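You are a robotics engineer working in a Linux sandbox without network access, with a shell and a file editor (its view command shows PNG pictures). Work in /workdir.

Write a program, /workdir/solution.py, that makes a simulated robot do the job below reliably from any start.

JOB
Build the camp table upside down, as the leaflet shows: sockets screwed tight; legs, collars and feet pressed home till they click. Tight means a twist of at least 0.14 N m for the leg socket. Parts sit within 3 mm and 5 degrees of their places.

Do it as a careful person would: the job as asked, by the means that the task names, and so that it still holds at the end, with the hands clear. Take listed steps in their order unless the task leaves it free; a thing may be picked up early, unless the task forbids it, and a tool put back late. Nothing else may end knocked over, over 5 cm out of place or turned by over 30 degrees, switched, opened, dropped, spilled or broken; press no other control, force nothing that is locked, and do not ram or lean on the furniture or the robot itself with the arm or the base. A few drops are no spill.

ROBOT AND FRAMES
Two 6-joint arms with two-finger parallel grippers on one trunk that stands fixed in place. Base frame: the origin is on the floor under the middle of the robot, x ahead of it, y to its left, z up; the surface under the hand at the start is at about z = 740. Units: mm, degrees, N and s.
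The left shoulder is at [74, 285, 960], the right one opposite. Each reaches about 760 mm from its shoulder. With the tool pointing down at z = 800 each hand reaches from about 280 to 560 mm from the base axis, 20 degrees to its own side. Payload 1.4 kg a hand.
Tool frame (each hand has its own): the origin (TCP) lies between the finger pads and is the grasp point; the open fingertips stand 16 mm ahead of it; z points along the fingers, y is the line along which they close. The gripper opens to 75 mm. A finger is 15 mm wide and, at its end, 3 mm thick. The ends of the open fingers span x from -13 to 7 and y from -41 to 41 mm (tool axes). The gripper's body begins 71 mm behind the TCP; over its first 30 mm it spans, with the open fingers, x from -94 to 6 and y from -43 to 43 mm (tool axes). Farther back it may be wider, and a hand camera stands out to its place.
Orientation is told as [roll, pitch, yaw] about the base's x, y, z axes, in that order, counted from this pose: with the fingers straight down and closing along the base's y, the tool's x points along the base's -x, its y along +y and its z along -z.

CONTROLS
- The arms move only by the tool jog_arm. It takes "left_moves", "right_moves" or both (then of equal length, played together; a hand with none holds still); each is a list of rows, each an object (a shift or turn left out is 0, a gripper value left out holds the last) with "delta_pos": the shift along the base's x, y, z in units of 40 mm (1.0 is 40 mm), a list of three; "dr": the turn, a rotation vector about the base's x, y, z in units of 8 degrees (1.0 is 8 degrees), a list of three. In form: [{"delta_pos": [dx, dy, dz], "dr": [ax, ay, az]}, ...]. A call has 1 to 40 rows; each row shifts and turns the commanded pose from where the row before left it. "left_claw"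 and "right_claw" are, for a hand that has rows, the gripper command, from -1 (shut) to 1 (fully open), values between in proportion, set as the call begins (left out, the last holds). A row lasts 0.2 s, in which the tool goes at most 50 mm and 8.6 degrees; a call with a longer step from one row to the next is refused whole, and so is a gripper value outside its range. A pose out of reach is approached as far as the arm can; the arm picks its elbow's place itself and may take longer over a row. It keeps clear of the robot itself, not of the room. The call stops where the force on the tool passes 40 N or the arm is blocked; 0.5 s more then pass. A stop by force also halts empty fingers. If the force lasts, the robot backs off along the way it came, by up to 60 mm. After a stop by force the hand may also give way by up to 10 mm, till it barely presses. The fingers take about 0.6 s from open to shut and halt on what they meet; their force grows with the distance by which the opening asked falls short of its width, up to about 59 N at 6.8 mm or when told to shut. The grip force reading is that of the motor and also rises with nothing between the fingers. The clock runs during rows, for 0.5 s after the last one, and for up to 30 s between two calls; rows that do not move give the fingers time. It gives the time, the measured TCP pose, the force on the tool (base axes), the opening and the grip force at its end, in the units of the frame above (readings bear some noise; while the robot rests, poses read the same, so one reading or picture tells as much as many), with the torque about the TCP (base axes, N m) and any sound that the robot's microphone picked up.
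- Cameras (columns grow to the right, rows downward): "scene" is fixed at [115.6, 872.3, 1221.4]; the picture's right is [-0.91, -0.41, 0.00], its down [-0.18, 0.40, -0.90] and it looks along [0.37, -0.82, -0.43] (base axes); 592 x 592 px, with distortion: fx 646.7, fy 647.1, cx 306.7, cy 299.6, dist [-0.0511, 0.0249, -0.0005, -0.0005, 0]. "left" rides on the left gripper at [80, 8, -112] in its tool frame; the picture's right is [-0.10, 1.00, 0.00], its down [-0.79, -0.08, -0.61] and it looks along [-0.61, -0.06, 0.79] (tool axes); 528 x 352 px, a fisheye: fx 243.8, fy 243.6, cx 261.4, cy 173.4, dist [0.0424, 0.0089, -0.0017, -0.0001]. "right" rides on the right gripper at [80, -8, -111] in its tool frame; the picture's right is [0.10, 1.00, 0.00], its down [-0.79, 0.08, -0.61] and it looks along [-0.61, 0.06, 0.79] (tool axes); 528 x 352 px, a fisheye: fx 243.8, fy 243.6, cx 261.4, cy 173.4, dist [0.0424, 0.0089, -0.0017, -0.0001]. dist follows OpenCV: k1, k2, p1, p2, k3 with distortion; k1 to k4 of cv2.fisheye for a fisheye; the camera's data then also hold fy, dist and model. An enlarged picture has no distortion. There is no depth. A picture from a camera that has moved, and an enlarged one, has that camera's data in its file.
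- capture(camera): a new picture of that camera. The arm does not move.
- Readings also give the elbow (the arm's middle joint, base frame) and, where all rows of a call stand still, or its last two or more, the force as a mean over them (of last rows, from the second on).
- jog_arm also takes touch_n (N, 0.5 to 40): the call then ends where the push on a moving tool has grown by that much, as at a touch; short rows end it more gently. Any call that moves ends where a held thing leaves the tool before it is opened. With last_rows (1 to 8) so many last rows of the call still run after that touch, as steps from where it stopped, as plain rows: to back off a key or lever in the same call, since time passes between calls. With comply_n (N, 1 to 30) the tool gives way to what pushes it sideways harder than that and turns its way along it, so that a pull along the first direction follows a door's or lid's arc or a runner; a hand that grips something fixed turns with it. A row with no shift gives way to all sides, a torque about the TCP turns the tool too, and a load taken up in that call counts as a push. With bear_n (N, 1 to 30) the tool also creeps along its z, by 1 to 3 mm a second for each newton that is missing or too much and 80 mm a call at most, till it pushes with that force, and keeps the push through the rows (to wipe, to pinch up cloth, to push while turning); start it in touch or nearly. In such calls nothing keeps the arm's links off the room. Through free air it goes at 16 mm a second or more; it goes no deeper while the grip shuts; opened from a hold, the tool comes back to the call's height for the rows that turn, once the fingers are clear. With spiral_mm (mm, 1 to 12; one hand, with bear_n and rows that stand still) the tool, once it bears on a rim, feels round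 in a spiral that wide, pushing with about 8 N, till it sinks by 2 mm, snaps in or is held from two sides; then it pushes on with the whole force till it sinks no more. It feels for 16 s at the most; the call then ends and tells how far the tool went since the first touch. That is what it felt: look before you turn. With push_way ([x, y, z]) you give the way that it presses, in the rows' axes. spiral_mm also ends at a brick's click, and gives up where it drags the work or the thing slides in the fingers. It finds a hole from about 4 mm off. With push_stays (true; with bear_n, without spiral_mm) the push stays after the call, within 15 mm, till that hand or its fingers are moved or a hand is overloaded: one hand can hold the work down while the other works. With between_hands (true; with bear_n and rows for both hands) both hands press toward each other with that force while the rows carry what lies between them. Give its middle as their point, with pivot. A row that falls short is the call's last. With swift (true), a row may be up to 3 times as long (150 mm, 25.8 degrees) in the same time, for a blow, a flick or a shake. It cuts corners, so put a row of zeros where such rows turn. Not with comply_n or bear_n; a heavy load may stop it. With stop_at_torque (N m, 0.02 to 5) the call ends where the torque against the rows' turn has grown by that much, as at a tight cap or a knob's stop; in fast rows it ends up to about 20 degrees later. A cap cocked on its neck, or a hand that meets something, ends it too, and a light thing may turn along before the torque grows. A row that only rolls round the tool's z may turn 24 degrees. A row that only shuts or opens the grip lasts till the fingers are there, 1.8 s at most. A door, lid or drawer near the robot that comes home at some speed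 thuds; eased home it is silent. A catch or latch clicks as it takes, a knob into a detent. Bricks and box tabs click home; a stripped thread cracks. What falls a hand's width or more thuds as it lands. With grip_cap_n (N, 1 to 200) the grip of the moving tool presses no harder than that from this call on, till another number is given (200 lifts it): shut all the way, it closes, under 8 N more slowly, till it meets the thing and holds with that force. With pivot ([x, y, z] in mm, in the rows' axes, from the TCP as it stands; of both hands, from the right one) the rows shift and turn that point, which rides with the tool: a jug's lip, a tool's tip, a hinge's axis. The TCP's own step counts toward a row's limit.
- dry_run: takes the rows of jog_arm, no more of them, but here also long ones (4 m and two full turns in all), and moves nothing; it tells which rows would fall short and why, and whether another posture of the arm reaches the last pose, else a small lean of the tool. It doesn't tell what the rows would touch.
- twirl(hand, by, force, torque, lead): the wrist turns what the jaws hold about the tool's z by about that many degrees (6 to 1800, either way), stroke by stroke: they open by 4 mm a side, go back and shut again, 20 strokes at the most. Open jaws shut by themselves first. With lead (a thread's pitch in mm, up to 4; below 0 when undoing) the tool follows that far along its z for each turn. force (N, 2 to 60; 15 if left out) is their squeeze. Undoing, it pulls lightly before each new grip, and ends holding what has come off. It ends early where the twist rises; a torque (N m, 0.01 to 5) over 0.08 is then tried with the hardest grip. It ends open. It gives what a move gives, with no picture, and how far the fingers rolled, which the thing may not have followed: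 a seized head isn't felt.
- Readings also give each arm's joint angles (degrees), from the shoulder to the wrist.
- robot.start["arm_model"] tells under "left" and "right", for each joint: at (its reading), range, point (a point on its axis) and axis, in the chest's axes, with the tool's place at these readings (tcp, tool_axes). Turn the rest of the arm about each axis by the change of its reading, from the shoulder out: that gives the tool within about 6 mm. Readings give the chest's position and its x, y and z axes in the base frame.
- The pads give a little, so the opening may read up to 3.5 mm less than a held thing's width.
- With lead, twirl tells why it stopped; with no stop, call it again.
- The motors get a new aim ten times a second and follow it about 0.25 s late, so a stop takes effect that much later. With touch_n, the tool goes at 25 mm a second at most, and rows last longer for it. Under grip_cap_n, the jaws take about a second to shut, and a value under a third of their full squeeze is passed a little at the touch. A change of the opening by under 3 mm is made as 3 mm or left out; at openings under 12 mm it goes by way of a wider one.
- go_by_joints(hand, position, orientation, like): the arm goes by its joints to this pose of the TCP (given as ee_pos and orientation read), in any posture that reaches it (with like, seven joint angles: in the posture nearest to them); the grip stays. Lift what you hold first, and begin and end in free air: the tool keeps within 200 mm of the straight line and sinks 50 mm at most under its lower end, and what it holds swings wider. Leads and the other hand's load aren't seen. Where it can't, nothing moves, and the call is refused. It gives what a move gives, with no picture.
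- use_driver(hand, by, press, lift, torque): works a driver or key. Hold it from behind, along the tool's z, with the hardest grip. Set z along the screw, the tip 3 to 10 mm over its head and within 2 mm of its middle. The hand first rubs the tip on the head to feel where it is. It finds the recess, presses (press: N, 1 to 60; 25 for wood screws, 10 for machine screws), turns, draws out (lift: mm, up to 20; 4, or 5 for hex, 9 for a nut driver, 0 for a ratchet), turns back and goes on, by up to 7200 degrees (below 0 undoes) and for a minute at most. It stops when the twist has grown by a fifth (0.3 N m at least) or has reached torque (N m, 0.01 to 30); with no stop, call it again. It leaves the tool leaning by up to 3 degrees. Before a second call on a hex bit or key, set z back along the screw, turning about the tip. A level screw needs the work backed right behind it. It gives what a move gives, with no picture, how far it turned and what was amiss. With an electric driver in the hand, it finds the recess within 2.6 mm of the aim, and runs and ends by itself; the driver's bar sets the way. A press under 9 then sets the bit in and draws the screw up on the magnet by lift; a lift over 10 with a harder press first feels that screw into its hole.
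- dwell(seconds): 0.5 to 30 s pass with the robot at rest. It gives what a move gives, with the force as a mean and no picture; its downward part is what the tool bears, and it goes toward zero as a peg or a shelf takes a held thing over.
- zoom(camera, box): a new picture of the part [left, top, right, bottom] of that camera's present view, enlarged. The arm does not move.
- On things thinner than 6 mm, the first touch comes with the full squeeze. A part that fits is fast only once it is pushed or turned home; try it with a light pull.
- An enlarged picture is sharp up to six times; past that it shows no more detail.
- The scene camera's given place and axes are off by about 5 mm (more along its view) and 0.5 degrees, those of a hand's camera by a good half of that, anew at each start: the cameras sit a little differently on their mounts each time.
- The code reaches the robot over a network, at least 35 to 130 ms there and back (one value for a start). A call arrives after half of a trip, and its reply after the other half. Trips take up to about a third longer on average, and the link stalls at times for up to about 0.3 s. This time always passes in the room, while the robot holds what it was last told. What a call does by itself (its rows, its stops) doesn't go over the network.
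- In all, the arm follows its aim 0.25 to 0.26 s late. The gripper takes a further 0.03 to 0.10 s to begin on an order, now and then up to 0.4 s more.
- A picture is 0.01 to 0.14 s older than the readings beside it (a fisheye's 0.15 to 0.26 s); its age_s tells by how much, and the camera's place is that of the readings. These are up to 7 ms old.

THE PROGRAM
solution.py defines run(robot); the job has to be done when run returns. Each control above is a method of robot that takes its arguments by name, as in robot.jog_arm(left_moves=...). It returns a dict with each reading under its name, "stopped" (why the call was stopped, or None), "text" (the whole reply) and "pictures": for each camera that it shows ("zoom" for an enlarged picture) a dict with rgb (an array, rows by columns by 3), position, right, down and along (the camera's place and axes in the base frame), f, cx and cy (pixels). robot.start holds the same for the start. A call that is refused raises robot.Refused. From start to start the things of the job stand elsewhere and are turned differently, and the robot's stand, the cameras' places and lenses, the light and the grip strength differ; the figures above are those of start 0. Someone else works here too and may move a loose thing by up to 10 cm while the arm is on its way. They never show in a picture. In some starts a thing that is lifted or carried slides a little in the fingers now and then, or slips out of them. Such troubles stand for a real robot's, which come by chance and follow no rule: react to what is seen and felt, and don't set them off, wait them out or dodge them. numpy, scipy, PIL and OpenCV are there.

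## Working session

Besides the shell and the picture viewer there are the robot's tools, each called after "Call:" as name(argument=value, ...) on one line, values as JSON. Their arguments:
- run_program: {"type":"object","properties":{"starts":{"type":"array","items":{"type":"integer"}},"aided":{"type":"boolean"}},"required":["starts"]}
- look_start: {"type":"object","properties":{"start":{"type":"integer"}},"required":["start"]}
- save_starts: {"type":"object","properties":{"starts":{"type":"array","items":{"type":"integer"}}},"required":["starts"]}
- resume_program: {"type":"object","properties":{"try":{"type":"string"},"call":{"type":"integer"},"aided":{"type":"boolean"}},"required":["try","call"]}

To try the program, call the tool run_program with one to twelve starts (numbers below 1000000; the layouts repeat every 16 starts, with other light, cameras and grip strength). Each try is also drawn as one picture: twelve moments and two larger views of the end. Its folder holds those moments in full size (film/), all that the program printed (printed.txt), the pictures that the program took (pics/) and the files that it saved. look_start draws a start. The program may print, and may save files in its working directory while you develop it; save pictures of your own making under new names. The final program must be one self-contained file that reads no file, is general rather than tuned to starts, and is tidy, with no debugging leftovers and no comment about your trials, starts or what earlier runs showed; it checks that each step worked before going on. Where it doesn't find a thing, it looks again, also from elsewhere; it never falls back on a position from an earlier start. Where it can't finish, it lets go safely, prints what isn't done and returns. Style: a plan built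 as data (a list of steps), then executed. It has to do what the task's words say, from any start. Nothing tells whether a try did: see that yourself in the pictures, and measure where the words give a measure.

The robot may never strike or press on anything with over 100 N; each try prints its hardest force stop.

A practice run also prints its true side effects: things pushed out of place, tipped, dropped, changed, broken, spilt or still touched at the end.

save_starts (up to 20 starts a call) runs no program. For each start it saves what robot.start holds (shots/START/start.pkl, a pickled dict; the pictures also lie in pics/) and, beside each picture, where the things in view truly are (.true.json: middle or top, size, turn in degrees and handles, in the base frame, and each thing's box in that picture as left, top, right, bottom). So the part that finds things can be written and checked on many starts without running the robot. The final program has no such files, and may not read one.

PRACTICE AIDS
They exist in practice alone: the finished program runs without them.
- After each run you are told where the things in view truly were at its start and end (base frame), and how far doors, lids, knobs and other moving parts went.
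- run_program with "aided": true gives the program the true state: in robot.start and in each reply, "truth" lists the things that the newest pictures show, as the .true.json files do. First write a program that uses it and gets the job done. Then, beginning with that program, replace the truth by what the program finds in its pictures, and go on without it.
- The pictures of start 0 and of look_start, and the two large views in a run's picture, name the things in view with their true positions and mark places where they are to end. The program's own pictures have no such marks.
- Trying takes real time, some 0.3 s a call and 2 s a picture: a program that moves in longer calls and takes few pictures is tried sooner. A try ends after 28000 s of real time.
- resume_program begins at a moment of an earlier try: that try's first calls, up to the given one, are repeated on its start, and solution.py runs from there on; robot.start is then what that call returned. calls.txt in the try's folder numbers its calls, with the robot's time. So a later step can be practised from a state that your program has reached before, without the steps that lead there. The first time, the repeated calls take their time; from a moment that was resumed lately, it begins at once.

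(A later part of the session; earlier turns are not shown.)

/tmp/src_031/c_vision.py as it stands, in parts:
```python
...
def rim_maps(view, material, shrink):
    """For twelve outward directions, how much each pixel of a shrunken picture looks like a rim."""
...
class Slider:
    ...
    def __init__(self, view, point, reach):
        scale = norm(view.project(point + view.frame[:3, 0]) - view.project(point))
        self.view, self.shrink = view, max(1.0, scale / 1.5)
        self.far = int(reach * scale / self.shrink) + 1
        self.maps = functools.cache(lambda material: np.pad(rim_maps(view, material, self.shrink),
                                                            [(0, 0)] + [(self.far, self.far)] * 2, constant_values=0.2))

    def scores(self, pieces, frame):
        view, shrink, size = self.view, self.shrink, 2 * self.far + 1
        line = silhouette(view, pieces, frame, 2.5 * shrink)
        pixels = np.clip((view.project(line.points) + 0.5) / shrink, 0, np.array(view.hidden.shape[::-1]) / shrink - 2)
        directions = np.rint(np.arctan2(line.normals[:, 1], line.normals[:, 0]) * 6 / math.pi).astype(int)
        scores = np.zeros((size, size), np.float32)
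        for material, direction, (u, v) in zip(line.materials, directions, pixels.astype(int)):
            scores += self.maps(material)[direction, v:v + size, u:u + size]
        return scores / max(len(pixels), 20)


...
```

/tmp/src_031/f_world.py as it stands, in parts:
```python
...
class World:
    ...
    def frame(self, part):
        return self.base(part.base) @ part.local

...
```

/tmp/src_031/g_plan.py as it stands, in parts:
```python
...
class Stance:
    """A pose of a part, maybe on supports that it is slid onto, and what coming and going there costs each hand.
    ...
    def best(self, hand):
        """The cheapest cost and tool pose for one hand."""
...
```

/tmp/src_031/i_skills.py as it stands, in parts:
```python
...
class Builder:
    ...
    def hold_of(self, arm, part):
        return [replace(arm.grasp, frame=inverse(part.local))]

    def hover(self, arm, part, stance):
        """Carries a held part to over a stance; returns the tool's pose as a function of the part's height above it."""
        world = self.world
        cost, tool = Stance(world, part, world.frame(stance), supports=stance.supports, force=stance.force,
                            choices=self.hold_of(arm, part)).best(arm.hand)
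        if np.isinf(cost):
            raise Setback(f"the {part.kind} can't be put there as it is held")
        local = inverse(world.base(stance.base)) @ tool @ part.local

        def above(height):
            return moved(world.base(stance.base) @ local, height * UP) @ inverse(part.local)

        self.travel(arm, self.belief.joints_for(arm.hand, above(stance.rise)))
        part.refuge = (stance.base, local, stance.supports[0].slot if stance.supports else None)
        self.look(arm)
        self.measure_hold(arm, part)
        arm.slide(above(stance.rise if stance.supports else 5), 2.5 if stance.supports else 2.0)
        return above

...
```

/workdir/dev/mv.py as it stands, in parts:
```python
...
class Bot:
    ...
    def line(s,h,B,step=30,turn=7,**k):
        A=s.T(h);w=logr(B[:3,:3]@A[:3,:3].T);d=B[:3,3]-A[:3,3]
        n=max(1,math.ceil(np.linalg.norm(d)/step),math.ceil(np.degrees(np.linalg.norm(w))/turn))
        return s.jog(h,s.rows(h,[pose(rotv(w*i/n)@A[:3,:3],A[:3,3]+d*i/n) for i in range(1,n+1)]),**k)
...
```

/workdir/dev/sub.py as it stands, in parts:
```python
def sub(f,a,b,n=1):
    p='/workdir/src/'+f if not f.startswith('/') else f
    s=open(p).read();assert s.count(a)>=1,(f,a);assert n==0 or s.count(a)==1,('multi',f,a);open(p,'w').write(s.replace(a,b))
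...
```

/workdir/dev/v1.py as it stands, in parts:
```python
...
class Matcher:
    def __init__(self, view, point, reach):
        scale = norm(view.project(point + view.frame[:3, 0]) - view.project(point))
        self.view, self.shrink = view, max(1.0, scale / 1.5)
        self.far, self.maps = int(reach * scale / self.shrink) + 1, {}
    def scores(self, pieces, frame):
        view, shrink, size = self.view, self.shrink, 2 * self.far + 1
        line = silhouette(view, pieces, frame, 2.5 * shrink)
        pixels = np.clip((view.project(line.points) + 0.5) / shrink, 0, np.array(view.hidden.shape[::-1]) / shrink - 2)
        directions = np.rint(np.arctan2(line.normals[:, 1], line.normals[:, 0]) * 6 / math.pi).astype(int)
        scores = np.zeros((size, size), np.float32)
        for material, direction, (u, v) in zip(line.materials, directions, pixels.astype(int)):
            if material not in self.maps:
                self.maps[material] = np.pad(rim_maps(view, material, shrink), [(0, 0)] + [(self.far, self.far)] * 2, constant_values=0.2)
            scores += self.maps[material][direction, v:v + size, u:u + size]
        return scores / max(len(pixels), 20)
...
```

```bash
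cd /workdir && python - <<'E'
exec(open('dev/sub.py').read())
sub('c_vision.py','''        self.far = int(reach * scale / self.shrink) + 1
        self.maps = functools.cache(lambda material: np.pad(rim_maps(view, material, self.shrink),
                                                            [(0, 0)] + [(self.far, self.far)] * 2, constant_values=0.2))
''','''        self.far, self.maps = int(reach * scale / self.shrink) + 1, {}
''')
sub('c_vision.py','''        scores = np.zeros((size, size), np.float32)
''','''        scores = np.zeros((size, size), np.float32)
        for material in set(line.materials) - set(self.maps):
            self.maps[material] = np.pad(rim_maps(view, material, shrink), [(0, 0)] + [(self.far,) * 2] * 2, constant_values=0.2)
''')
sub('c_vision.py','self.maps(material)[direction','self.maps[material][direction')
sub('i_skills.py','''        cost, tool = Stance(world, part, world.frame(stance), supports=stance.supports, force=stance.force,
                            choices=self.hold_of(arm, part)).best(arm.hand)
        if np.isinf(cost):
            raise''','''        options = (Stance(world, part, world.frame(stance), supports=stance.supports, force=stance.force, spare=spare,
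                          choices=self.hold_of(arm, part)).best(arm.hand) for spare in (0, -2.5))
        tool = next((tool for cost, tool in options if np.isfinite(cost)), None)
        if tool is None:
            raise''')
E
OMP_NUM_THREADS=1 python /tmp/x2.py 031_start67 | tail; W=200 dev/o 031_start67 40 100 | grep -v identify | head -40
```

```text
view 141.504
view 113.316
view 111.14
view 138.276
view 133.556
[]
rough_move peak 180.956 now 123.988
rough_move peak 278.728 now 242.808
rough_move peak 294.94 now 258.316
258.32 294.94
[68 114] fetch_early [socket/1 socket/0 socket/2 socket/3 leg/1 leg/0]
[68 114] CHECKPOINT cp00 pics 49 cpu 112
[68 114] perform socket/1
[68 114] screw socket/1
[68 114] deliver socket/1
[68 114] route socket [ 313.6 -230.7 753.9] [M(right ga100- w24 [ 9.4 0. 35.6] S[ 401.4 -255. 767.2]t96) M(right ga60+ w24 [-8.2 0. 39.1] S[570.3 137.3 756.8]t0)] 3s
[68 114] shift_aside <socket board None> M(right ga100- w24 [ 9.4 0. 35.6] S[ 401.4 -255. 767.2]t96)
[68 114] grasp <socket board None> M(right ga100- w24 [ 9.4 0. 35.6] S[ 401.4 -255. 767.2]t96)
[71 150] remeasure right <socket board None>
[72 150] refit socket [ 313.2 -230.9 754.5] tilt 96.3 q0.92 v1.0 moved [ 0. 0. 1.5 -0.3 -0.4 -0. ]
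[75 154] SETBACK something is in the right hand's way
[75 154] FAILED _perform2 socket/1 something is in the right hand's way
[75 154] recover
[75 154] free_hand right
[78 157] CHECKPOINT cp01 pics 51 cpu 116
[78 157] perform socket/0
[78 157] screw socket/0
[78 157] deliver socket/0
[78 157] route socket [ 313.2 -230.9 754.5] [M(right ga90+ w40 [ 0. 13. 20.] S[ 401.3 -226.7 767.8]t96) M(right ga40- w24 [ 6.1 0. 40.6] S[ 573.8 -122.4 757.4]t0)] 3s
[78 157] shift_aside <socket board None> M(right ga90+ w40 [ 0. 13. 20.] S[ 401.3 -226.7 767.8]t96)
[78 157] grasp <socket board None> M(right ga90+ w40 [ 0. 13. 20.] S[ 401.3 -226.7 767.8]t96)
[81 166] remeasure right <socket board None>
[82 166] refit socket [ 313.3 -231.6 754.1] tilt 96.0 q0.94 v1.0 moved [-0.3 -0. -0.2 0.5 -0.4 0. ]
[86 172] place right <socket right None> S[ 401.3 -226.7 767.8]t96
[89 174] fit socket [ 385.9 -244.7 811.6] tilt 96.6 q1.00 n69 moved [-1.1 -1.3 -0.3 0.3 -0.1 0.5]
[95 181] lower [ 385.9 -242.5 777. ] -1
[99 186] route socket [ 386.9 -241.2 764.9] [M(right ga40- w24 [ 6.1 0. 40.6] S[ 573.5 -123.8 756.9]t0)] 0s
[99 186] grasp <socket board None> M(right ga40- w24 [ 6.1 0. 40.6] S[ 573.5 -123.8 756.9]t0)
```

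View /workdir/runs/031_start67/film.png

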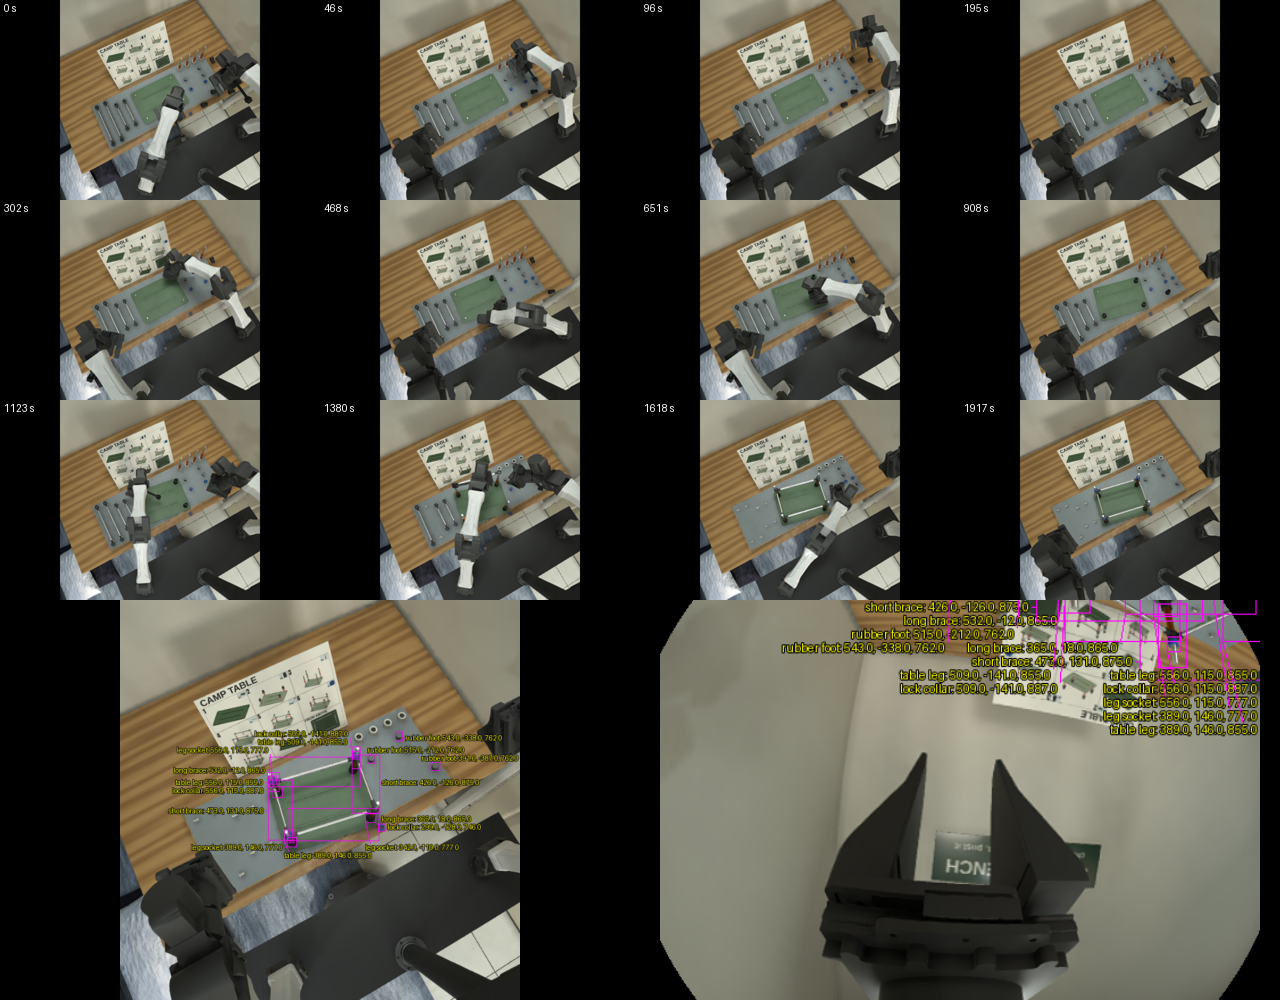

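```bash
cd /workdir && ls runs/031_start67/cp*.pkl runs/031_start59/cp*.pkl | tr '\n' ' '; W=200 dev/o 031_start59 1195 1493 | grep -v -E "identify|fit leg|sd \[" | head -130
```

```text
runs/031_start59/cp00.pkl runs/031_start59/cp01.pkl runs/031_start59/cp02.pkl runs/031_start59/cp03.pkl runs/031_start59/cp04.pkl runs/031_start59/cp05.pkl runs/031_start59/cp06.pkl runs/031_start59/cp07.pkl runs/031_start59/cp08.pkl runs/031_start59/cp09.pkl runs/031_start59/cp10.pkl runs/031_start59/cp11.pkl runs/031_start59/cp12.pkl runs/031_start59/cp13.pkl runs/031_start59/cp14.pkl runs/031_start59/cp15.pkl runs/031_start59/cp16.pkl runs/031_start59/cp17.pkl runs/031_start59/cp18.pkl runs/031_start59/cp19.pkl runs/031_start59/cp20.pkl runs/031_start59/cp21.pkl runs/031_start59/cp22.pkl runs/031_start59/cp23.pkl runs/031_start59/cp24.pkl runs/031_start59/cp25.pkl runs/031_start59/cp26.pkl runs/031_start67/cp00.pkl runs/031_start67/cp01.pkl runs/031_start67/cp02.pkl runs/031_start67/cp03.pkl runs/031_start67/cp04.pkl runs/031_start67/cp05.pkl runs/031_start67/cp06.pkl runs/031_start67/cp07.pkl runs/031_start67/cp08.pkl runs/031_start67/cp09.pkl runs/031_start67/cp10.pkl runs/031_start67/cp11.pkl runs/031_start67/cp12.pkl runs/031_start67/cp13.pkl runs/031_start67/cp14.pkl runs/031_start67/cp15.pkl runs/031_start67/cp16.pkl runs/031_start67/cp17.pkl runs/031_start67/cp18.pkl runs/031_start67/cp19.pkl [1197 2052] fit foot [543.1 129.4 951. ] tilt 1.0 q0.17 n118 moved [-0.6 -0.8 0. -0.1 1. 0.4]
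[1200 2058] fit foot [543.3 129. 948.9] tilt 1.0 q0.19 n169 moved [-0.9 -0.1 -0. 0.1 0.6 -1.9]
[1203 2064] fit foot [543.6 123.6 952.4] tilt 1.5 q0.21 n192 moved [ 0.2 -1.7 -0. 0.4 -4.7 1.6]
[1204 2067] seek [538. 126.2 960.2] [[544.1 130.6 935. ]] 6 [[3. 0.]
[1206 2069] lower [538. 126.2 946.2] -1
[1209 2073] press [538. 126.2 946.2] 14.00
[1227 2095] SETBACK the foot didn't click
[1227 2095] FAILED _perform2 foot/1 the foot didn't click
[1227 2095] recover
[1227 2095] CHECKPOINT cp20 pics 297 cpu 324
[1227 2095] perform foot/0
[1227 2095] press foot/0
[1227 2095] deliver foot/0
[1227 2095] route foot [ 480. -316.1 762.5] [M(right ga20+ w23 [-3.2 0. 27.2] S[ 478.7 -121.1 921. ]t0)] 2s
[1227 2095] grasp <foot board None> M(right ga20+ w23 [-3.2 0. 27.2] S[ 478.7 -121.1 921. ]t0)
[1231 2107] remeasure right <foot board None>
[1232 2107] refit foot [ 480. -316.7 762.5] tilt 1.1 q0.92 v1.0 moved [-0.3 -0.4 1.5 -0.1 -0.7 0.1]
[1239 2118] place right <foot right None> S[ 478.7 -121.1 921. ]t0
[1242 2122] fit foot [ 474.4 -122.5 973.6] tilt 0.8 q0.67 n61 moved [-0.1 0.3 0. 0.5 0.4 -1.7]
[1245 2126] gauge right <foot right None> [<leg top 0>]
[1249 2130] fit foot [ 479.9 -120.8 948.3] tilt 0.4 q0.00 n0 moved [0. 0. 0. 0. 0. 0.]
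[1252 2134] fit foot [ 479.9 -120.8 948.2] tilt 0.4 q0.00 n0 moved [0. 0. 0. 0. 0. 0.]
[1255 2138] fit foot [ 480. -120.9 948.3] tilt 0.4 q0.00 n0 moved [0. 0. 0. 0. 0. 0.]
[1258 2142] fit foot [ 480. -120.9 948.5] tilt 0.4 q0.00 n0 moved [0. 0. 0. 0. 0. 0.]
[1259 2144] seek [ 475. -122.9 963.3] [[ 478.7 -121. 935. ]] 6 [[3. 0.]
[1276 2163] gauge right <foot right None> [<leg top 0>]
[1280 2166] fit foot [ 477.6 -122.1 943.6] tilt 0.4 q0.44 n100 moved [ 0.3 0.3 -0.1 -0.1 -0.4 -3.9]
[1283 2171] fit foot [ 477.4 -122.2 943.9] tilt 0.9 q0.29 n148 moved [-0.1 0.6 -0.1 -0.3 -0.6 -3.6]
[1286 2175] fit foot [ 478.3 -121.8 948.6] tilt 0.7 q0.19 n177 moved [-0. 0.5 -0. 0.6 -0.3 1. ]
[1289 2179] fit foot [ 477.5 -121.8 950.1] tilt 1.1 q0.21 n217 moved [-0.3 0.8 -0. -0.3 -0.3 2.3]
[1295 2187] seek [ 463.2 -133.1 963.3] [[ 466.8 -130.9 935. ]] 6 [[3. 0.]
[1312 2206] gauge right <foot right None> [<leg top 0>]
[1316 2210] fit foot [ 468.4 -131.1 948.5] tilt 1.1 q0.48 n104 moved [ 1. 0.4 -0.1 0.6 -0.5 -2.2]
[1319 2213] fit foot [ 468.6 -131. 949. ] tilt 1.2 q0.36 n151 moved [ 1.1 0.2 -0.1 0.6 -0.3 -1.7]
[1322 2218] fit foot [ 468.5 -131.1 948.6] tilt 0.9 q0.34 n152 moved [ 0.7 0.3 -0.1 0.5 -0.6 -2.1]
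[1325 2222] fit foot [ 470. -130.1 948.3] tilt 0.9 q0.26 n210 moved [ 0.8 0.1 0. 2. 0.4 -2.5]
[1326 2224] seek [ 464.8 -133.1 963.3] [[ 468.3 -130.9 935. ]] 6 [[3. 0.]
[1341 2241] SETBACK the foot didn't go on
[1341 2241] FAILED _perform2 foot/0 the foot didn't go on
[1341 2241] recover
[1341 2241] free_hand right
[1343 2243] put_away right <foot right None>
[1343 2243] place right <foot right None> S[ 498.2 -221.2 751. ]t0
[1347 2251] fit foot [ 493.8 -220.6 810.9] tilt 1.4 q0.69 n66 moved [ 0.3 -1.4 0. 0.1 0.2 -2.1]
[1350 2255] lower [ 494.1 -222.1 781.5] -1
[1354 2261] CHECKPOINT cp21 pics 330 cpu 349
[1354 2261] perform foot/3
[1354 2261] press foot/3
[1354 2261] deliver foot/3
[1354 2261] route foot [ 498.2 -221.1 762.4] [M(right ga40+ w23 [-6.1 0. 25.6] S[340. 152.6 921. ]t0)] 1s
[1354 2261] grasp <foot board None> M(right ga40+ w23 [-6.1 0. 25.6] S[340. 152.6 921. ]t0)
[1357 2264] remeasure right <foot board None>
[1358 2264] refit foot [ 491.2 -223.7 762.5] tilt 0.8 q0.96 v1.0 moved [ 0.2 -0.7 -1.2 -7. -2.5 0.1]
[1364 2274] place right <foot right None> S[340. 152.6 921. ]t0
[1367 2280] fit foot [336.2 148.1 973.7] tilt 1.0 q0.74 n43 moved [ 1. -0.6 -0. 0.2 0.1 -2.1]
[1370 2284] gauge right <foot right None> [<leg top 3>]
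[1374 2286] fit foot [339.8 151.2 948.7] tilt 1.5 q0.81 n75 moved [-1.5 0.2 0.1 -1.1 -2.4 0. ]
[1376 2290] seek [337.9 149.7 962.5] [[339.9 153.3 935.1]] 6 [[ 0. -0. ]
[1381 2296] lower [337.9 149.7 948.5] -1
[1383 2298] press [337.9 149.7 948.5] 14.00
[1391 2308] CHECKPOINT cp22 pics 337 cpu 354
[1391 2308] perform foot/2
[1391 2308] press foot/2
[1391 2308] deliver foot/2
[1391 2308] route foot [ 516. -364.9 762.2] [M(right ga20+ w23 [-3.2 0. 27.2] S[ 301.2 -103.8 921.1]t0)] 0s
[1391 2308] grasp <foot board None> M(right ga20+ w23 [-3.2 0. 27.2] S[ 301.2 -103.8 921.1]t0)
[1395 2318] remeasure right <foot board None>
[1396 2318] refit foot [ 515.2 -366.2 762.6] tilt 1.0 q0.65 v1.0 moved [ 0.1 -0.3 0.6 -0.8 -1.2 0.4]
[1400 2325] place right <foot right None> S[ 301.2 -103.8 921.1]t0
[1403 2329] fit foot [ 299.8 -105.4 978.1] tilt 0.0 q0.79 n64 moved [-0.3 0.3 0. 0.3 0.4 -0. ]
[1406 2334] gauge right <foot right None> [<leg top 2>]
[1410 2338] fit foot [ 300.5 -106.1 950.2] tilt 0.9 q0.74 n92 moved [-0. 0.8 0.1 -0.8 -1.9 1.8]
[1411 2340] seek [ 299.9 -104.1 961.5] [[ 301.7 -104. 935.2]] 6 [[ 0. -0. ]
[1415 2345] lower [ 299.9 -104.1 947.5] -1
[1417 2347] press [ 299.9 -104.1 947.5] 14.00
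[1426 2358] CHECKPOINT cp23 pics 344 cpu 358
[1426 2358] perform foot/1
[1426 2358] press foot/1
[1426 2358] confirm left <foot top 1>
[1427 2358] remeasure left <foot top 1>
[1428 2358] refit foot [509.3 127.2 948.3] tilt 0.0 q0.28 v1.0 moved [-0. 0. -0. 0.2 0.1 15.8]
[1431 2365] remeasure left <foot top 1>
[1432 2365] refit foot [508.1 126.9 932.2] tilt 0.1 q0.51 v1.0 moved [ 0. 0.1 0. 0.1 -0.3 -0.3]
[1434 2371] remeasure left <foot top 1>
[1435 2371] refit foot [507.1 129.4 934. ] tilt 0.1 q0.34 v1.0 moved [-0. -0. -0. -1. 0.7 1.5]
[1435 2371] SETBACK a foot isn't where it should be
[1435 2371] FAILED _perform2 foot/1 a foot isn't where it should be
[1435 2371] recover
[1435 2371] survey {'socket': 4, 'leg': 4, 'long brace': 2, 'short brace': 2, 'collar': 4, 'foot': 4}
[1443 2390] CHECKPOINT cp24 pics 356 cpu 375
[1443 2390] perform foot/0
[1443 2390] press foot/0
[1443 2390] deliver foot/0
[1443 2390] route foot [559.2 103.1 762.5] [] 1s
[1443 2390] route foot [ 625.4 -382.4 751.6] [M(right ga30+ w23 [-3. 0. 29.2] S[ 468.5 -127.8 921.1]t0)] 1s
[1443 2390] grasp <foot board None> M(right ga30+ w23 [-3. 0. 29.2] S[ 468.5 -127.8 921.1]t0)
[1447 2404] remeasure right <foot board None>
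[1448 2404] refit foot [ 625.7 -383.4 751.5] tilt 0.4 q0.92 v0.9 moved [-0.1 0. 0.7 0.4 -1. -0. ]
[1457 2416] place right <foot right None> S[ 468.5 -127.8 921.1]t0
[1460 2421] fit foot [ 466.9 -126.7 981.5] tilt 0.4 q0.66 n57 moved [-0.1 -0. -0. 1.2 0.4 0.5]
[1463 2425] gauge right <foot right None> [<leg top 0>]
[1467 2430] fit foot [ 468.1 -128.3 948.6] tilt 0.4 q0.85 n100 moved [-0. -0.1 -0. -0.5 1.5 0.6]
[1468 2433] seek [ 465.8 -131.4 963.6] [[ 468.8 -128.5 935.1]] 6 [[ 0. -0.]
[1473 2438] lower [ 465.8 -131.4 949.6] -1
[1477 2443] press [ 465.8 -131.4 949.6] 14.00
[1485 2453] CHECKPOINT cp25 pics 363 cpu 381
[1485 2453] perform foot/1
[1485 2453] press foot/1
[1485 2453] deliver foot/1
[1485 2453] route foot [559.1 103.1 762.5] [] 0s
[1485 2453] make_room [<foot board None>]
[1485 2453] confirm left <foot board None>
[1489 2462] remeasure left <foot board None>
[1490 2462] refit foot [559.3 103.7 762.6] tilt 179.5 q0.86 v1.0 moved [ 0.1 0.2 -1.4 0.2 0.6 0. ]
[1490 2462] SETBACK no foot can be reached
[1490 2462] FAILED _perform2 foot/1 no foot can be reached
[1490 2462] recover
[1490 2462] CHECKPOINT cp26 pics 366 cpu 385
[1490 2462] perform foot/1
[1490 2462] press foot/1
[1490 2462] deliver foot/1
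[1490 2462] route foot [559.3 103.7 762.6] [] 0s
[1490 2462] make_room [<foot board None>]
[1490 2462] confirm left <foot board None>
[1491 2462] remeasure left <foot board None>
[1492 2462] refit foot [559.2 103.7 762.6] tilt 179.4 q0.87 v1.0 moved [ 0. 0.2 -2.3 -0.1 -0.1 0. ]
[1492 2462] SETBACK no foot can be reached
[1492 2462] FAILED _perform2 foot/1 no foot can be reached
[1492 2462] recover
[1492 2462] finish [socket/1 socket/0 socket/2 socket/3 leg/1 leg/0]
```

```bash
cd /workdir && W=200 dev/o 031_start59 1165 1250 all | grep -v -E "identify|sd \[|ease" | head -100; ls runs/031_start59/dbg | awk -F_ '$1>=1180 && $1<=1260' | tr '\n' ' '
```

```text
[1165 2002] . press [311.3 -88.7 901.7] lag [ -3.6 4.5 -0.1 -17.9 -13.2 -18.8] F [1.4 1.1 9.8] Mz -0.01 w 20.8
[1166 2003] . press [311. -88.4 901.4] lag [ -4.8 6.1 -0.2 -24. -18.7 -24.4] F [-1.3 -0.9 12.8] Mz -0.01 w 20.8
[1167 2004] . press [311.4 -89.2 901.2] lag [ -6. 7.7 -0.1 -30.8 -23.2 -29.9] F [-1.4 -0.3 14.7] Mz -0.02 w 20.8
[1168 2006] . press [311.1 -89. 901.1] lag [ -7.3 9.5 -0.3 -37.1 -28.7 -34.9] F [-2.3 -2.8 17.5] Mz 0.03 w 20.8
[1169 2006] . press [310.8 -90.3 899. ] lag [ -8.3 10.8 -0.1 -43.3 -32.9 -37.8] F [-0.4 -0.8 20. ] Mz -0.01 w 20.8
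[1170 2008] . press [309.2 -92.5 895.2] lag [ -9.2 11.9 -0.1 -48.5 -36.2 -40.5] F [-2.6 -1.2 22.6] Mz 0.01 w 20.8 heard: snap
[1170 2008] = True
[1172 2010] . grip [311.3 -88.1 901.1] lag [-1.7 0.7 0.1 -2.4 -4.6 -5.4] F [-0.8 0.5 0.7] Mz 0.0 w 35.8
[1173 2012] CHECKPOINT cp19 pics 284 cpu 315
[1173 2012] perform foot/1
[1173 2012] press foot/1
[1173 2012] deliver foot/1
[1173 2012] route foot [ 491.3 -192.3 762.6] [M(left ga50+ w23 [-7.3 0. 25.3] S[544.1 130.7 921.1]t0)] 1s
[1173 2012] grasp <foot board None> M(left ga50+ w23 [-7.3 0. 25.3] S[544.1 130.7 921.1]t0)
[1174 2015] . grip [ 226.7 74. 1051.5] lag [ 0. 0. 0.1 0.7 -0.2 0.4] F [ 0.9 -1.4 0.5] Mz 0.04 w 35.5
[1176 2022] . follow [ 458.1 -187. 801.5] lag [ 0.3 0.1 -0.1 -1.5 0.8 -2.3] F [-2.5 5.9 0.7] Mz 0.0 w 35.5
[1177 2022] obs l True tool/top moved [ 0.2 0.2 -0.1 -0. 0.9 -0.1] top [-14.6 429.1 26.2] board [ 1.9 438.4 11. 751. ]
[1177 2022] remeasure left <foot board None>
[1178 2022] refit foot [ 491.6 -189.5 762.5] tilt 0.8 q0.99 v1.0 moved [ 0. -0.2 -0.7 0.3 2.7 0. ]
[1178 2022] = True
[1181 2028] . grip [ 483. -186.4 769.6] lag [-0.7 -0.3 -0. 0.9 -1.7 6.7] F [ 1.2 -0.6 0.5] Mz 0.02 w 18.6
[1182 2030] place left <foot left None> S[544.1 130.7 921.1]t0
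[1182 2030] hover left <foot left None> S[544.1 130.7 921.1]t0
[1184 2037] obs l True tool/top moved [ 0.1 -0.1 -0.1 0.3 0. 0.4] top [-14.6 429.1 26.2] board [ 1.9 438.3 11. 751. ]
[1184 2037] measure_hold left <foot left None>
[1185 2037] fit foot [538.9 127.1 973.8] tilt 0.2 q0.17 n41 moved [-0.2 0.2 0. 0. 0. -0.2]
[1188 2041] = <function Builder.hover.<locals>.above at 0x7f97f892d440>
[1189 2042] . grip [536.8 124.3 974.9] lag [ 0.1 -0.3 0.4 0.8 0.5 -0.5] F [-3.7 3.4 -1.7] Mz -0.05 w 19.0
[1190 2044] . grip [537. 124.2 975.8] lag [ 0.3 -0.3 0.5 0.6 0.5 -1.4] F [ 0.7 0.4 -0.6] Mz -0.03 w 19.4
[1190 2044] gauge left <foot left None> [<leg top 1>]
[1192 2048] obs ignored
[1192 2048] obs r True tool/top moved [-0. 0. 0. -0. -0. -0.] top [-14.6 429.1 26.2] board [ 1.9 438.3 11. 751. ]
[1194 2048] fit leg [540.3 130.7 936.8] tilt 0.0 q0.72 n112 moved [ 0. -0. -0. -3.8 0.1 1.8]
[1194 2048] fit leg [539.2 130.2 936.5] tilt 0.0 q0.56 n129 moved [ 0. 0. -0. -4.9 -0.4 1.5]
[1194 2048] fit foot [540.9 129.5 948.5] tilt 0.8 q0.22 n114 moved [-0.5 -0.6 -0. -2.3 1. -2.1]
[1196 2052] obs r True tool/top moved [ 0.1 -0.1 -0.1 0.5 0.1 0.5] top [-14.6 429.1 26.1] board [ 1.9 438.3 11. 751. ]
[1197 2052] fit leg [540.3 130.7 936.8] tilt 0.0 q0.71 n112 moved [ 0. -0. -0. -3.8 0.1 1.8]
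[1197 2052] fit leg [539.1 130.2 936.5] tilt 0.0 q0.56 n129 moved [ 0. 0. -0. -4.9 -0.4 1.5]
[1197 2052] fit leg [540. 132.1 935.8] tilt 0.0 q0.52 n127 moved [-0. 0. 0. -4.1 1.5 0.8]
[1197 2052] fit foot [543.1 129.4 951. ] tilt 1.0 q0.17 n118 moved [-0.6 -0.8 0. -0.1 1. 0.4]
[1199 2058] obs ignored
[1199 2058] obs r True tool/top moved [-0. -0. 0. -0. -0. -0.] top [-14.6 429.1 26.1] board [ 1.9 438.3 11. 751. ]
[1200 2058] fit leg [540.3 130.7 936.8] tilt 0.0 q0.71 n112 moved [ 0. -0. -0. -3.8 0.1 1.8]
[1200 2058] fit leg [539.1 130.2 936.5] tilt 0.0 q0.56 n129 moved [ 0. 0. -0. -4.9 -0.4 1.5]
[1200 2058] fit leg [540. 132.1 935.8] tilt 0.0 q0.52 n127 moved [-0. 0. 0. -4.1 1.5 0.8]
[1200 2058] fit leg [541.5 130.8 934.9] tilt 0.0 q0.56 n106 moved [-0. 0. 0. -2.6 0.2 -0.1]
[1200 2058] fit foot [543.3 129. 948.9] tilt 1.0 q0.19 n169 moved [-0.9 -0.1 -0. 0.1 0.6 -1.9]
[1202 2064] obs ignored
[1202 2064] obs r True tool/top moved [-0. 0. 0. -0. -0. -0.] top [-14.6 429.1 26.1] board [ 1.9 438.3 11. 751. ]
[1203 2064] fit leg [540.3 130.7 936.8] tilt 0.0 q0.71 n112 moved [ 0. -0. -0. -3.8 0.1 1.8]
[1203 2064] fit leg [539.1 130.2 936.5] tilt 0.0 q0.56 n129 moved [ 0. 0. -0. -4.9 -0.4 1.5]
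[1203 2064] fit leg [540. 132.1 935.8] tilt 0.0 q0.52 n127 moved [-0. 0. 0. -4.1 1.5 0.8]
[1203 2064] fit leg [541.5 130.8 934.9] tilt 0.0 q0.56 n106 moved [-0. 0. 0. -2.6 0.2 -0.1]
[1203 2064] fit leg [539.5 129.7 936.7] tilt 0.0 q0.63 n106 moved [ 0. 0. 0. -4.6 -0.9 1.7]
[1203 2064] fit foot [543.6 123.6 952.4] tilt 1.5 q0.21 n192 moved [ 0.2 -1.7 -0. 0.4 -4.7 1.6]
[1203 2064] = [[3. 0.]
[1204 2067] seek [538. 126.2 960.2] [[544.1 130.6 935. ]] 6 [[3. 0.]
[1205 2068] . seek [537.9 126.5 954.2] lag [-0.3 -0. -0.2 0.1 -0.3 2.6] F [-2.3 1.8 0.1] Mz -0.01 w 21.4
[1206 2069] . seek [538.7 126.8 952.6] lag [-0.2 0.1 -0.3 -0.7 -0.6 0.7] F [-3.6 3.3 0.5] Mz 0.05 w 21.6
[1206 2069] = True
[1206 2069] lower [538. 126.2 946.2] -1
[1208 2072] = 3.98
[1208 2072] = [538. 126.2 946.2]
[1209 2073] . grip [541.7 126.9 950.1] lag [-0.1 1.6 -0.6 -3.5 -0.7 -8.2] F [-0.1 0.1 4.2] Mz 0.0 w 21.1
[1209 2073] press [538. 126.2 946.2] 14.00
[1210 2074] . press [539.7 125.8 950.2] lag [ 0.7 3.5 -0.8 -8.1 1.2 -14.4] F [0.3 0.8 1.2] Mz 0.01 w 21.1
[1211 2076] . press [539.4 125.6 949. ] lag [ 1.4 5.8 -1.1 -14.8 2.4 -26.9] F [ 1.2 -1.6 6.2] Mz -0.02 w 21.1
[1212 2077] . press [539. 125.3 947.5] lag [ 2.1 8.5 -1.6 -21.9 4. -40. ] F [ 0.5 -1.2 9.1] Mz -0.03 w 21.1
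[1213 2078] . press [537.5 125.2 945.8] lag [ 2.4 11.2 -1.9 -28.4 5.6 -52.6] F [-1.8 1.2 9. ] Mz -0.02 w 21.1
[1214 2079] . press [538.8 126.6 942.4] lag [ 2.9 14.1 -2.4 -38.3 6.1 -63.4] F [ 1.2 0.9 11.1] Mz -0.01 w 21.1
[1215 2080] . press [540.6 131. 929.3] lag [ 3.4 16.3 -3.6 -49.5 4. -65.4] F [4.2 1.9 9.6] Mz 0.04 w 21.0
[1218 2084] . press [541. 132.3 928.1] lag [ 2.5 13.1 -3.1 -39.6 0.4 -52. ] F [6.1 0.2 9. ] Mz 0.01 w 21.0
[1221 2088] . press [531.8 134.5 917.7] lag [ 2.4 10.5 -2.5 -31.3 -1.8 -44.9] F [4. 2.1 6.4] Mz 0.02 w 21.0
[1224 2091] . press [518. 132.8 890.9] lag [ 0.9 5.7 -1. -18.2 0.2 -22.9] F [2. 1. 4.7] Mz -0.04 w 21.0
[1224 2091] = False
[1226 2094] . grip [521.1 135.1 892.4] lag [ 0.1 1. -0.2 -3.2 -2.3 -1.8] F [-0.3 0.6 -0.8] Mz 0.02 w 37.0
[1227 2095] SETBACK the foot didn't click
[1227 2095] FAILED _perform2 foot/1 the foot didn't click
[1227 2095] recover
[1227 2095] CHECKPOINT cp20 pics 297 cpu 324
[1227 2095] perform foot/0
[1227 2095] press foot/0
[1227 2095] deliver foot/0
[1227 2095] route foot [ 480. -316.1 762.5] [M(right ga20+ w23 [-3.2 0. 27.2] S[ 478.7 -121.1 921. ]t0)] 2s
[1227 2095] grasp <foot board None> M(right ga20+ w23 [-3.2 0. 27.2] S[ 478.7 -121.1 921. ]t0)
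[1228 2098] . grip [431.3 -63.6 962.3] lag [-0. -0.1 0. 0.3 0.7 0.9] F [-0.1 0.1 0. ] Mz -0.01 w 35.8
[1231 2107] obs ignored
[1231 2107] obs r True tool/top moved [-0. 0. 0. -0. -0. -0.] top [-14.6 429.1 26.1] board [ 1.9 438.3 11. 751. ]
[1231 2107] remeasure right <foot board None>
[1232 2107] refit foot [ 480. -316.7 762.5] tilt 1.1 q0.92 v1.0 moved [-0.3 -0.4 1.5 -0.1 -0.7 0.1]
[1232 2107] = True
[1238 2116] . grip [ 477.9 -315.3 777.8] lag [-0.3 0.5 -0.1 -1.9 -0.5 0.1] F [ 0.7 -0.1 0.1] Mz -0.01 w 19.5
[1239 2118] place right <foot right None> S[ 478.7 -121.1 921. ]t0
[1239 2118] hover right <foot right None> S[ 478.7 -121.1 921. ]t0
[1241 2122] obs ignored
[1241 2122] obs r True tool/top moved [-0. 0. 0. -0. -0. -0.] top [-14.6 429.1 26.1] board [ 1.9 438.3 11. 751. ]
[1241 2122] measure_hold right <foot right None>
[1242 2122] fit foot [ 474.4 -122.5 973.6] tilt 0.8 q0.67 n61 moved [-0.1 0.3 0. 0.5 0.4 -1.7]
[1243 2123] = <function Builder.hover.<locals>.above at 0x7f97f89568e0>
[1244 2125] . grip [ 476.1 -122.8 976.2] lag [ 0. 0. 0. 0. -0.1 -0.2] F [ 0.2 -0.2 -0.5] Mz 0.01 w 19.5
1185_measure_hold_foot_105_0.jpg 1192_obs.jpg 1194_anchored_leg_106_0.jpg 1194_anchored_leg_107_0.jpg 1194_gauge_foot_108_0.jpg 1194_gauge_foot_108_1.jpg 1197_anchored_leg_109_0.jpg 1197_anchored_leg_110_0.jpg 1197_anchored_leg_111_0.jpg 1197_gauge_foot_112_0.jpg 1197_gauge_foot_112_1.jpg 1197_gauge_foot_112_2.jpg 1199_obs.jpg 1200_anchored_leg_113_0.jpg 1200_anchored_leg_114_0.jpg 1200_anchored_leg_115_0.jpg 1200_anchored_leg_116_0.jpg 1200_gauge_foot_117_0.jpg 1200_gauge_foot_117_1.jpg 1200_gauge_foot_117_2.jpg 1200_gauge_foot_117_3.jpg 1202_obs.jpg 1203_anchored_leg_118_0.jpg 1203_anchored_leg_119_0.jpg 1203_anchored_leg_120_0.jpg 1203_anchored_leg_121_0.jpg 1203_anchored_leg_122_0.jpg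 1203_gauge_foot_123_0.jpg 1203_gauge_foot_123_1.jpg 1203_gauge_foot_123_2.jpg 1203_gauge_foot_123_3.jpg 1203_gauge_foot_123_4.jpg 1231_obs.jpg 1232_refit_foot.jpg 1241_obs.jpg 1242_measure_hold_foot_124_0.jpg 1247_obs.jpg 1249_anchored_leg_125_0.jpg 1249_anchored_leg_126_0.jpg 1252_anchored_leg_128_0.jpg 1252_anchored_leg_129_0.jpg 1252_anchored_leg_130_0.jpg 1255_anchored_leg_132_0.jpg 1255_anchored_leg_133_0.jpg 1255_anchored_leg_134_0.jpg 1255_anchored_leg_135_0.jpg 1257_obs.jpg 1258_anchored_leg_137_0.jpg 1258_anchored_leg_138_0.jpg 1258_anchored_leg_139_0.jpg 1258_anchored_leg_140_0.jpg 1258_anchored_leg_141_0.jpg 
```

```bash
cd /workdir && D=runs/031_start59/dbg; python tile.py /tmp/a.png 4 0.9 $D/1178_refit* $D/1185_meas* $D/1194_gauge* $D/1203_gauge_foot_123_{2,3} $D/1192_obs.jpg $D/1199_obs.jpg $D/1231_obs.jpg $D/1241_obs.jpg $D/1247_obs.jpg 2>&1 || python tile.py /tmp/a.png 4 0.9 $D/1178_refit* $D/1185_meas* $D/1194_gauge* $D/1203_gauge_foot_123_{2,3}.jpg $D/1192_obs.jpg $D/1199_obs.jpg $D/1231_obs.jpg $D/1241_obs.jpg $D/1247_obs.jpg; cat src/d_belief.py
```

```text
Traceback (most recent call last):
  File "/workdir/tile.py", line 15, in <module>
    tile(sys.argv[1],sys.argv[4:],int(sys.argv[2]),float(sys.argv[3]))
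    ~~~~^^^^^^^^^^^^^^^^^^^^^^^^^^^^^^^^^^^^^^^^^^^^^^^^^^^^^^^^^^^^^^
  File "/workdir/tile.py", line 4, in tile
    ims=[Image.open(f).convert('RGB') for f in files]
         ~~~~~~~~~~^^^
FileNotFoundError: [Errno 2] No such file or directory: 'runs/031_start59/dbg/1203_gauge_foot_123_2'
# ---------------------------------------------------------------- where hands, board and top truly are


def rim_runs(half, corner, height, material, eye=None):
    """The straight edges of a slab's outline; sides that face the eye count at their foot."""
    runs = []
    for axis, sign in itertools.product((0, 1), (-1, 1)):
        outward, along = sign * np.eye(3)[axis], np.eye(3)[1 - axis] * (half[1 - axis] - corner)
        middle = outward * half[axis] + UP * (0 if eye is not None and eye @ outward > half[axis] else height)
        runs.append((middle - along, middle + along, outward, material))
    return runs


class Belief:
    """A Kalman filter over each arm's errors and the poses of the board and the table top.

    An arm's errors are: joint offsets, sag under weight, its mount, its camera's seat, and
    play in the joints, which only holds near the posture in which it was seen.
    """

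    SPREADS = {"offset": [1.0, 1.5, 1.5, 2.0, 1.5, 2.0], "sag": [0.15, 0.3, 1.0, 1.0],
               "mount": [0.5, 0.8, 0.3, 5.0, 5.0, 4.0], "seat": [0.5, 0.5, 0.5, 4.0, 4.0, 5.0],
               "play": [0.08, 0.06, 0.06, 0.15, 0.15, 0.2]}
    PLAY_RANGE = 40.0

    def __init__(self, seats):
        self.seats, self.eyes = seats, dict(seats)
        self.last = {hand: np.zeros(6) for hand in HANDS}
        self.slots, self.spreads = {}, []
        entries = [((hand, name), values) for hand in HANDS for name, values in self.SPREADS.items()]
        for key, values in entries + [("board", [0.4, 1.5, 1.5, 4.0]), ("top", [0.4, 1.5, 1.5])]:
            self.slots[key] = np.arange(len(values)) + len(self.spreads)
            self.spreads += values
        self.begin(np.zeros(4))

    def begin(self, top):
        """Starts afresh from a rough yaw and place of the top, which lies in the middle of the board."""
        self.state, self.covariance = np.zeros(len(self.spreads)), np.diag(np.square(self.spreads))
        self.state[self.slots["board"]], self.state[self.slots["top"]] = top, top[:3]
        both = np.r_[self.slots["board"][:3], self.slots["top"]]
        self.covariance[np.ix_(both, both)] += np.tile(np.diag(np.square([3.5, 18.0, 18.0])), (2, 2))

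    def value(self, *key):
        return self.state[self.slots[key if len(key) > 1 else key[0]]]

    @property
    def board(self):
        return pose(at=self.value("board")[1:]) @ spin(UP, self.value("board")[0])

    @property
    def top(self):
        return pose(at=np.r_[self.value("top")[1:], self.value("board")[3]]) @ spin(UP, self.value("top")[0])

    def kept(self, hand, joints):
        return np.exp(-norm(joints - self.last[hand]) / self.PLAY_RANGE)

    def camera(self, hand, joints):
        bent = joints + self.value(hand, "offset") + self.kept(hand, joints)[..., None] * self.value(hand, "play")
        bent[..., 1:5] += self.value(hand, "sag") * weight_torques(hand, joints)
        mount, seat = pose(at=MOUNT[hand]), self.value(hand, "seat")
        return (nudged(mount, self.value(hand, "mount")) @ inverse(mount) @ forward(hand, bent)
                @ self.seats[hand] @ pose(rotation(seat[:3]), seat[3:]))

    def tool(self, hand, joints):
        return self.camera(hand, joints) @ inverse(self.eyes[hand])

    def joints_for(self, hand, tool, rounds=4):
        """The joint readings at which the fingers truly are at these poses."""
        joints = backward(hand, tool)
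        for _ in range(rounds):
            joints = backward(hand, tool @ inverse(self.tool(hand, joints)) @ forward(hand, joints))
        return joints

    def guess_joints(self, hand, tool):
        """The same within a few degrees, but quickly."""
        return backward(hand, tool) - self.value(hand, "offset")

    def loosen(self, key, spreads):
        """Notes that the board or the top may have been pushed."""
        slots = self.slots[key][:3]
        self.covariance[slots, slots] += np.square(spreads)

    def drag_top(self, point, by):
        """Notes that the top was dragged by one point, which also swings it round behind that."""
        lever = (point - self.top[:3, 3]) * (1, 1, 0)
        turn = np.degrees(np.cross(lever, by)[2] / (lever @ lever + TOP_HALF @ TOP_HALF / 3))
        self.state[self.slots["top"]] += np.r_[turn, (swung(self.top, point, turn) - self.top)[:2, 3] + by[:2]]
        self.loosen("top", norm(by) * np.array([0.06, 0.15, 0.15]))

    def arrive(self, hand, joints):
        kept, slots = self.kept(hand, joints) * 0.97, self.slots[hand, "play"]
        self.state[slots] *= kept
        self.covariance[slots] *= kept
        self.covariance[:, slots] *= kept
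        self.covariance[slots, slots] += (1 - kept**2) * np.square(self.SPREADS["play"])
        self.last[hand] = joints

    def sensitivity(self, hand, joints, camera):
        """How the camera's twist and the poses of board and top depend on the state."""
        _, points, axes = chain(hand, joints)
        by_joint = np.c_[axes, np.radians(np.cross(axes, camera[:3, 3] - points))].T
        out = np.zeros((13, len(self.state)))
        out[:6, self.slots[hand, "offset"]] = out[:6, self.slots[hand, "play"]] = by_joint
        out[:6, self.slots[hand, "sag"]] = by_joint[:, 1:5] * weight_torques(hand, joints)
        by_mount = np.eye(6)
        by_mount[3:, :3] = np.radians(np.cross(np.eye(3), camera[:3, 3] - MOUNT[hand])).T
        out[:6, self.slots[hand, "mount"]] = by_mount
        out[:6, self.slots[hand, "seat"]] = np.kron(np.eye(2), camera[:3, :3])
        out[6:, np.r_[self.slots["board"], self.slots["top"]]] = np.eye(7)
        return out

    def observe(self, view, hand, joints):
        """Corrects the state from the outlines of the board and the top.

        Sets the view's pose. Returns False if the top is in good view but not where it should be.
        """
        self.arrive(hand, joints)
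        camera, board, top = self.camera(hand, joints), self.board, self.top
        link = self.sensitivity(hand, joints, camera)
        prior = link @ self.covariance @ link.T + np.diag(np.square([0.04] * 3 + [0.15] * 3 + [0.03] + [0.15] * 3
                                                                    + [0.03, 0.1, 0.1]))
        on_top = []

        def outlines(x):
            view.frame = nudged(camera, x[:6])
            new_board, new_top = nudged(board, np.r_[0, 0, x[6:10]]), nudged(top, np.r_[0, 0, x[10:], x[9]])
            eye = carry(inverse(new_top), view.frame[:3, 3])
            lines = [straight_edges(view, new_board, rim_runs(BOARD_HALF, 5, 0, "mat"), 8),
                     straight_edges(view, new_top, rim_runs(TOP_HALF, 14, TOP_THICK - 0.5, "green", eye), 5)]
            entries = []
            for k, line in enumerate(lines):
                slopes = np.zeros((len(line.points), 13))
                slopes[:, :6] = -line.slopes(view, view.frame[:3, 3])
                own = line.slopes(view, (new_top if k else new_board)[:3, 3])
                slopes[:, [10, 11, 12, 9] if k else [6, 7, 8, 9]] = own[:, 2:]
                entries.append((view, line, slopes))
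            on_top[:] = [k > 0 for k, line in enumerate(lines) for _ in line.points]
            return entries

        seeds = range(4 if np.trace(prior[:3, :3]) > 2 else 1)
        fits = [(*align(outlines, prior, 1.0, seed=seed), np.array(on_top, bool)) for seed in seeds]
        x, final, matched, green = max(fits, key=lambda fit: fit[2].sum())
        view.frame = camera
        if len(matched) < 25 or matched.mean() < 0.3 or green.sum() > 30 and matched[green].mean() < 0.45:
            return green.sum() < 80
        gain = self.covariance @ link.T @ np.linalg.inv(prior)
        self.state = self.state + gain @ x
        self.covariance = self.covariance - gain @ (prior - final) @ gain.T
        self.covariance = (self.covariance + self.covariance.T) / 2
        view.frame = nudged(camera, x[:6])
        return True


def find_top(views, height):
    """A rough yaw and place of the green top: the rectangle that best covers what looks green."""
    cell = 6.0
    xs, ys = np.arange(0, 1000, cell), np.arange(-700, 700, cell)
    ground = np.stack(np.broadcast_arrays(xs[:, None], ys[None], height + TOP_THICK), -1)
    votes = np.zeros(ground.shape[:2], np.float32)
    for view in views:
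        pixels = view.project(ground)
        green = tint(view.sample(view.image, pixels), "green")
        votes += np.where(view.sample(view.hidden, pixels, 1) == 0, np.where(green > 0.9, 1, -0.7), 0)
    grid = np.stack(np.broadcast_arrays(np.arange(-36, 37)[:, None], np.arange(-36, 37)[None], 0), -1) * cell
    best = (0.0, None)
    for yaw in range(-45, 46, 3):
        inside = (np.abs(grid @ rotation(yaw * UP))[..., :2] < TOP_HALF).all(-1).astype(np.float32)
        merit = cv2.filter2D(votes, -1, inside / inside.sum(), borderType=cv2.BORDER_CONSTANT)
        i, j = np.unravel_index(merit.argmax(), merit.shape)
        if merit[i, j] > best[0]:
            best = (merit[i, j], np.array([yaw, xs[i], ys[j], height], float))
    return best[1] if best[0] > 0.2 else None
```

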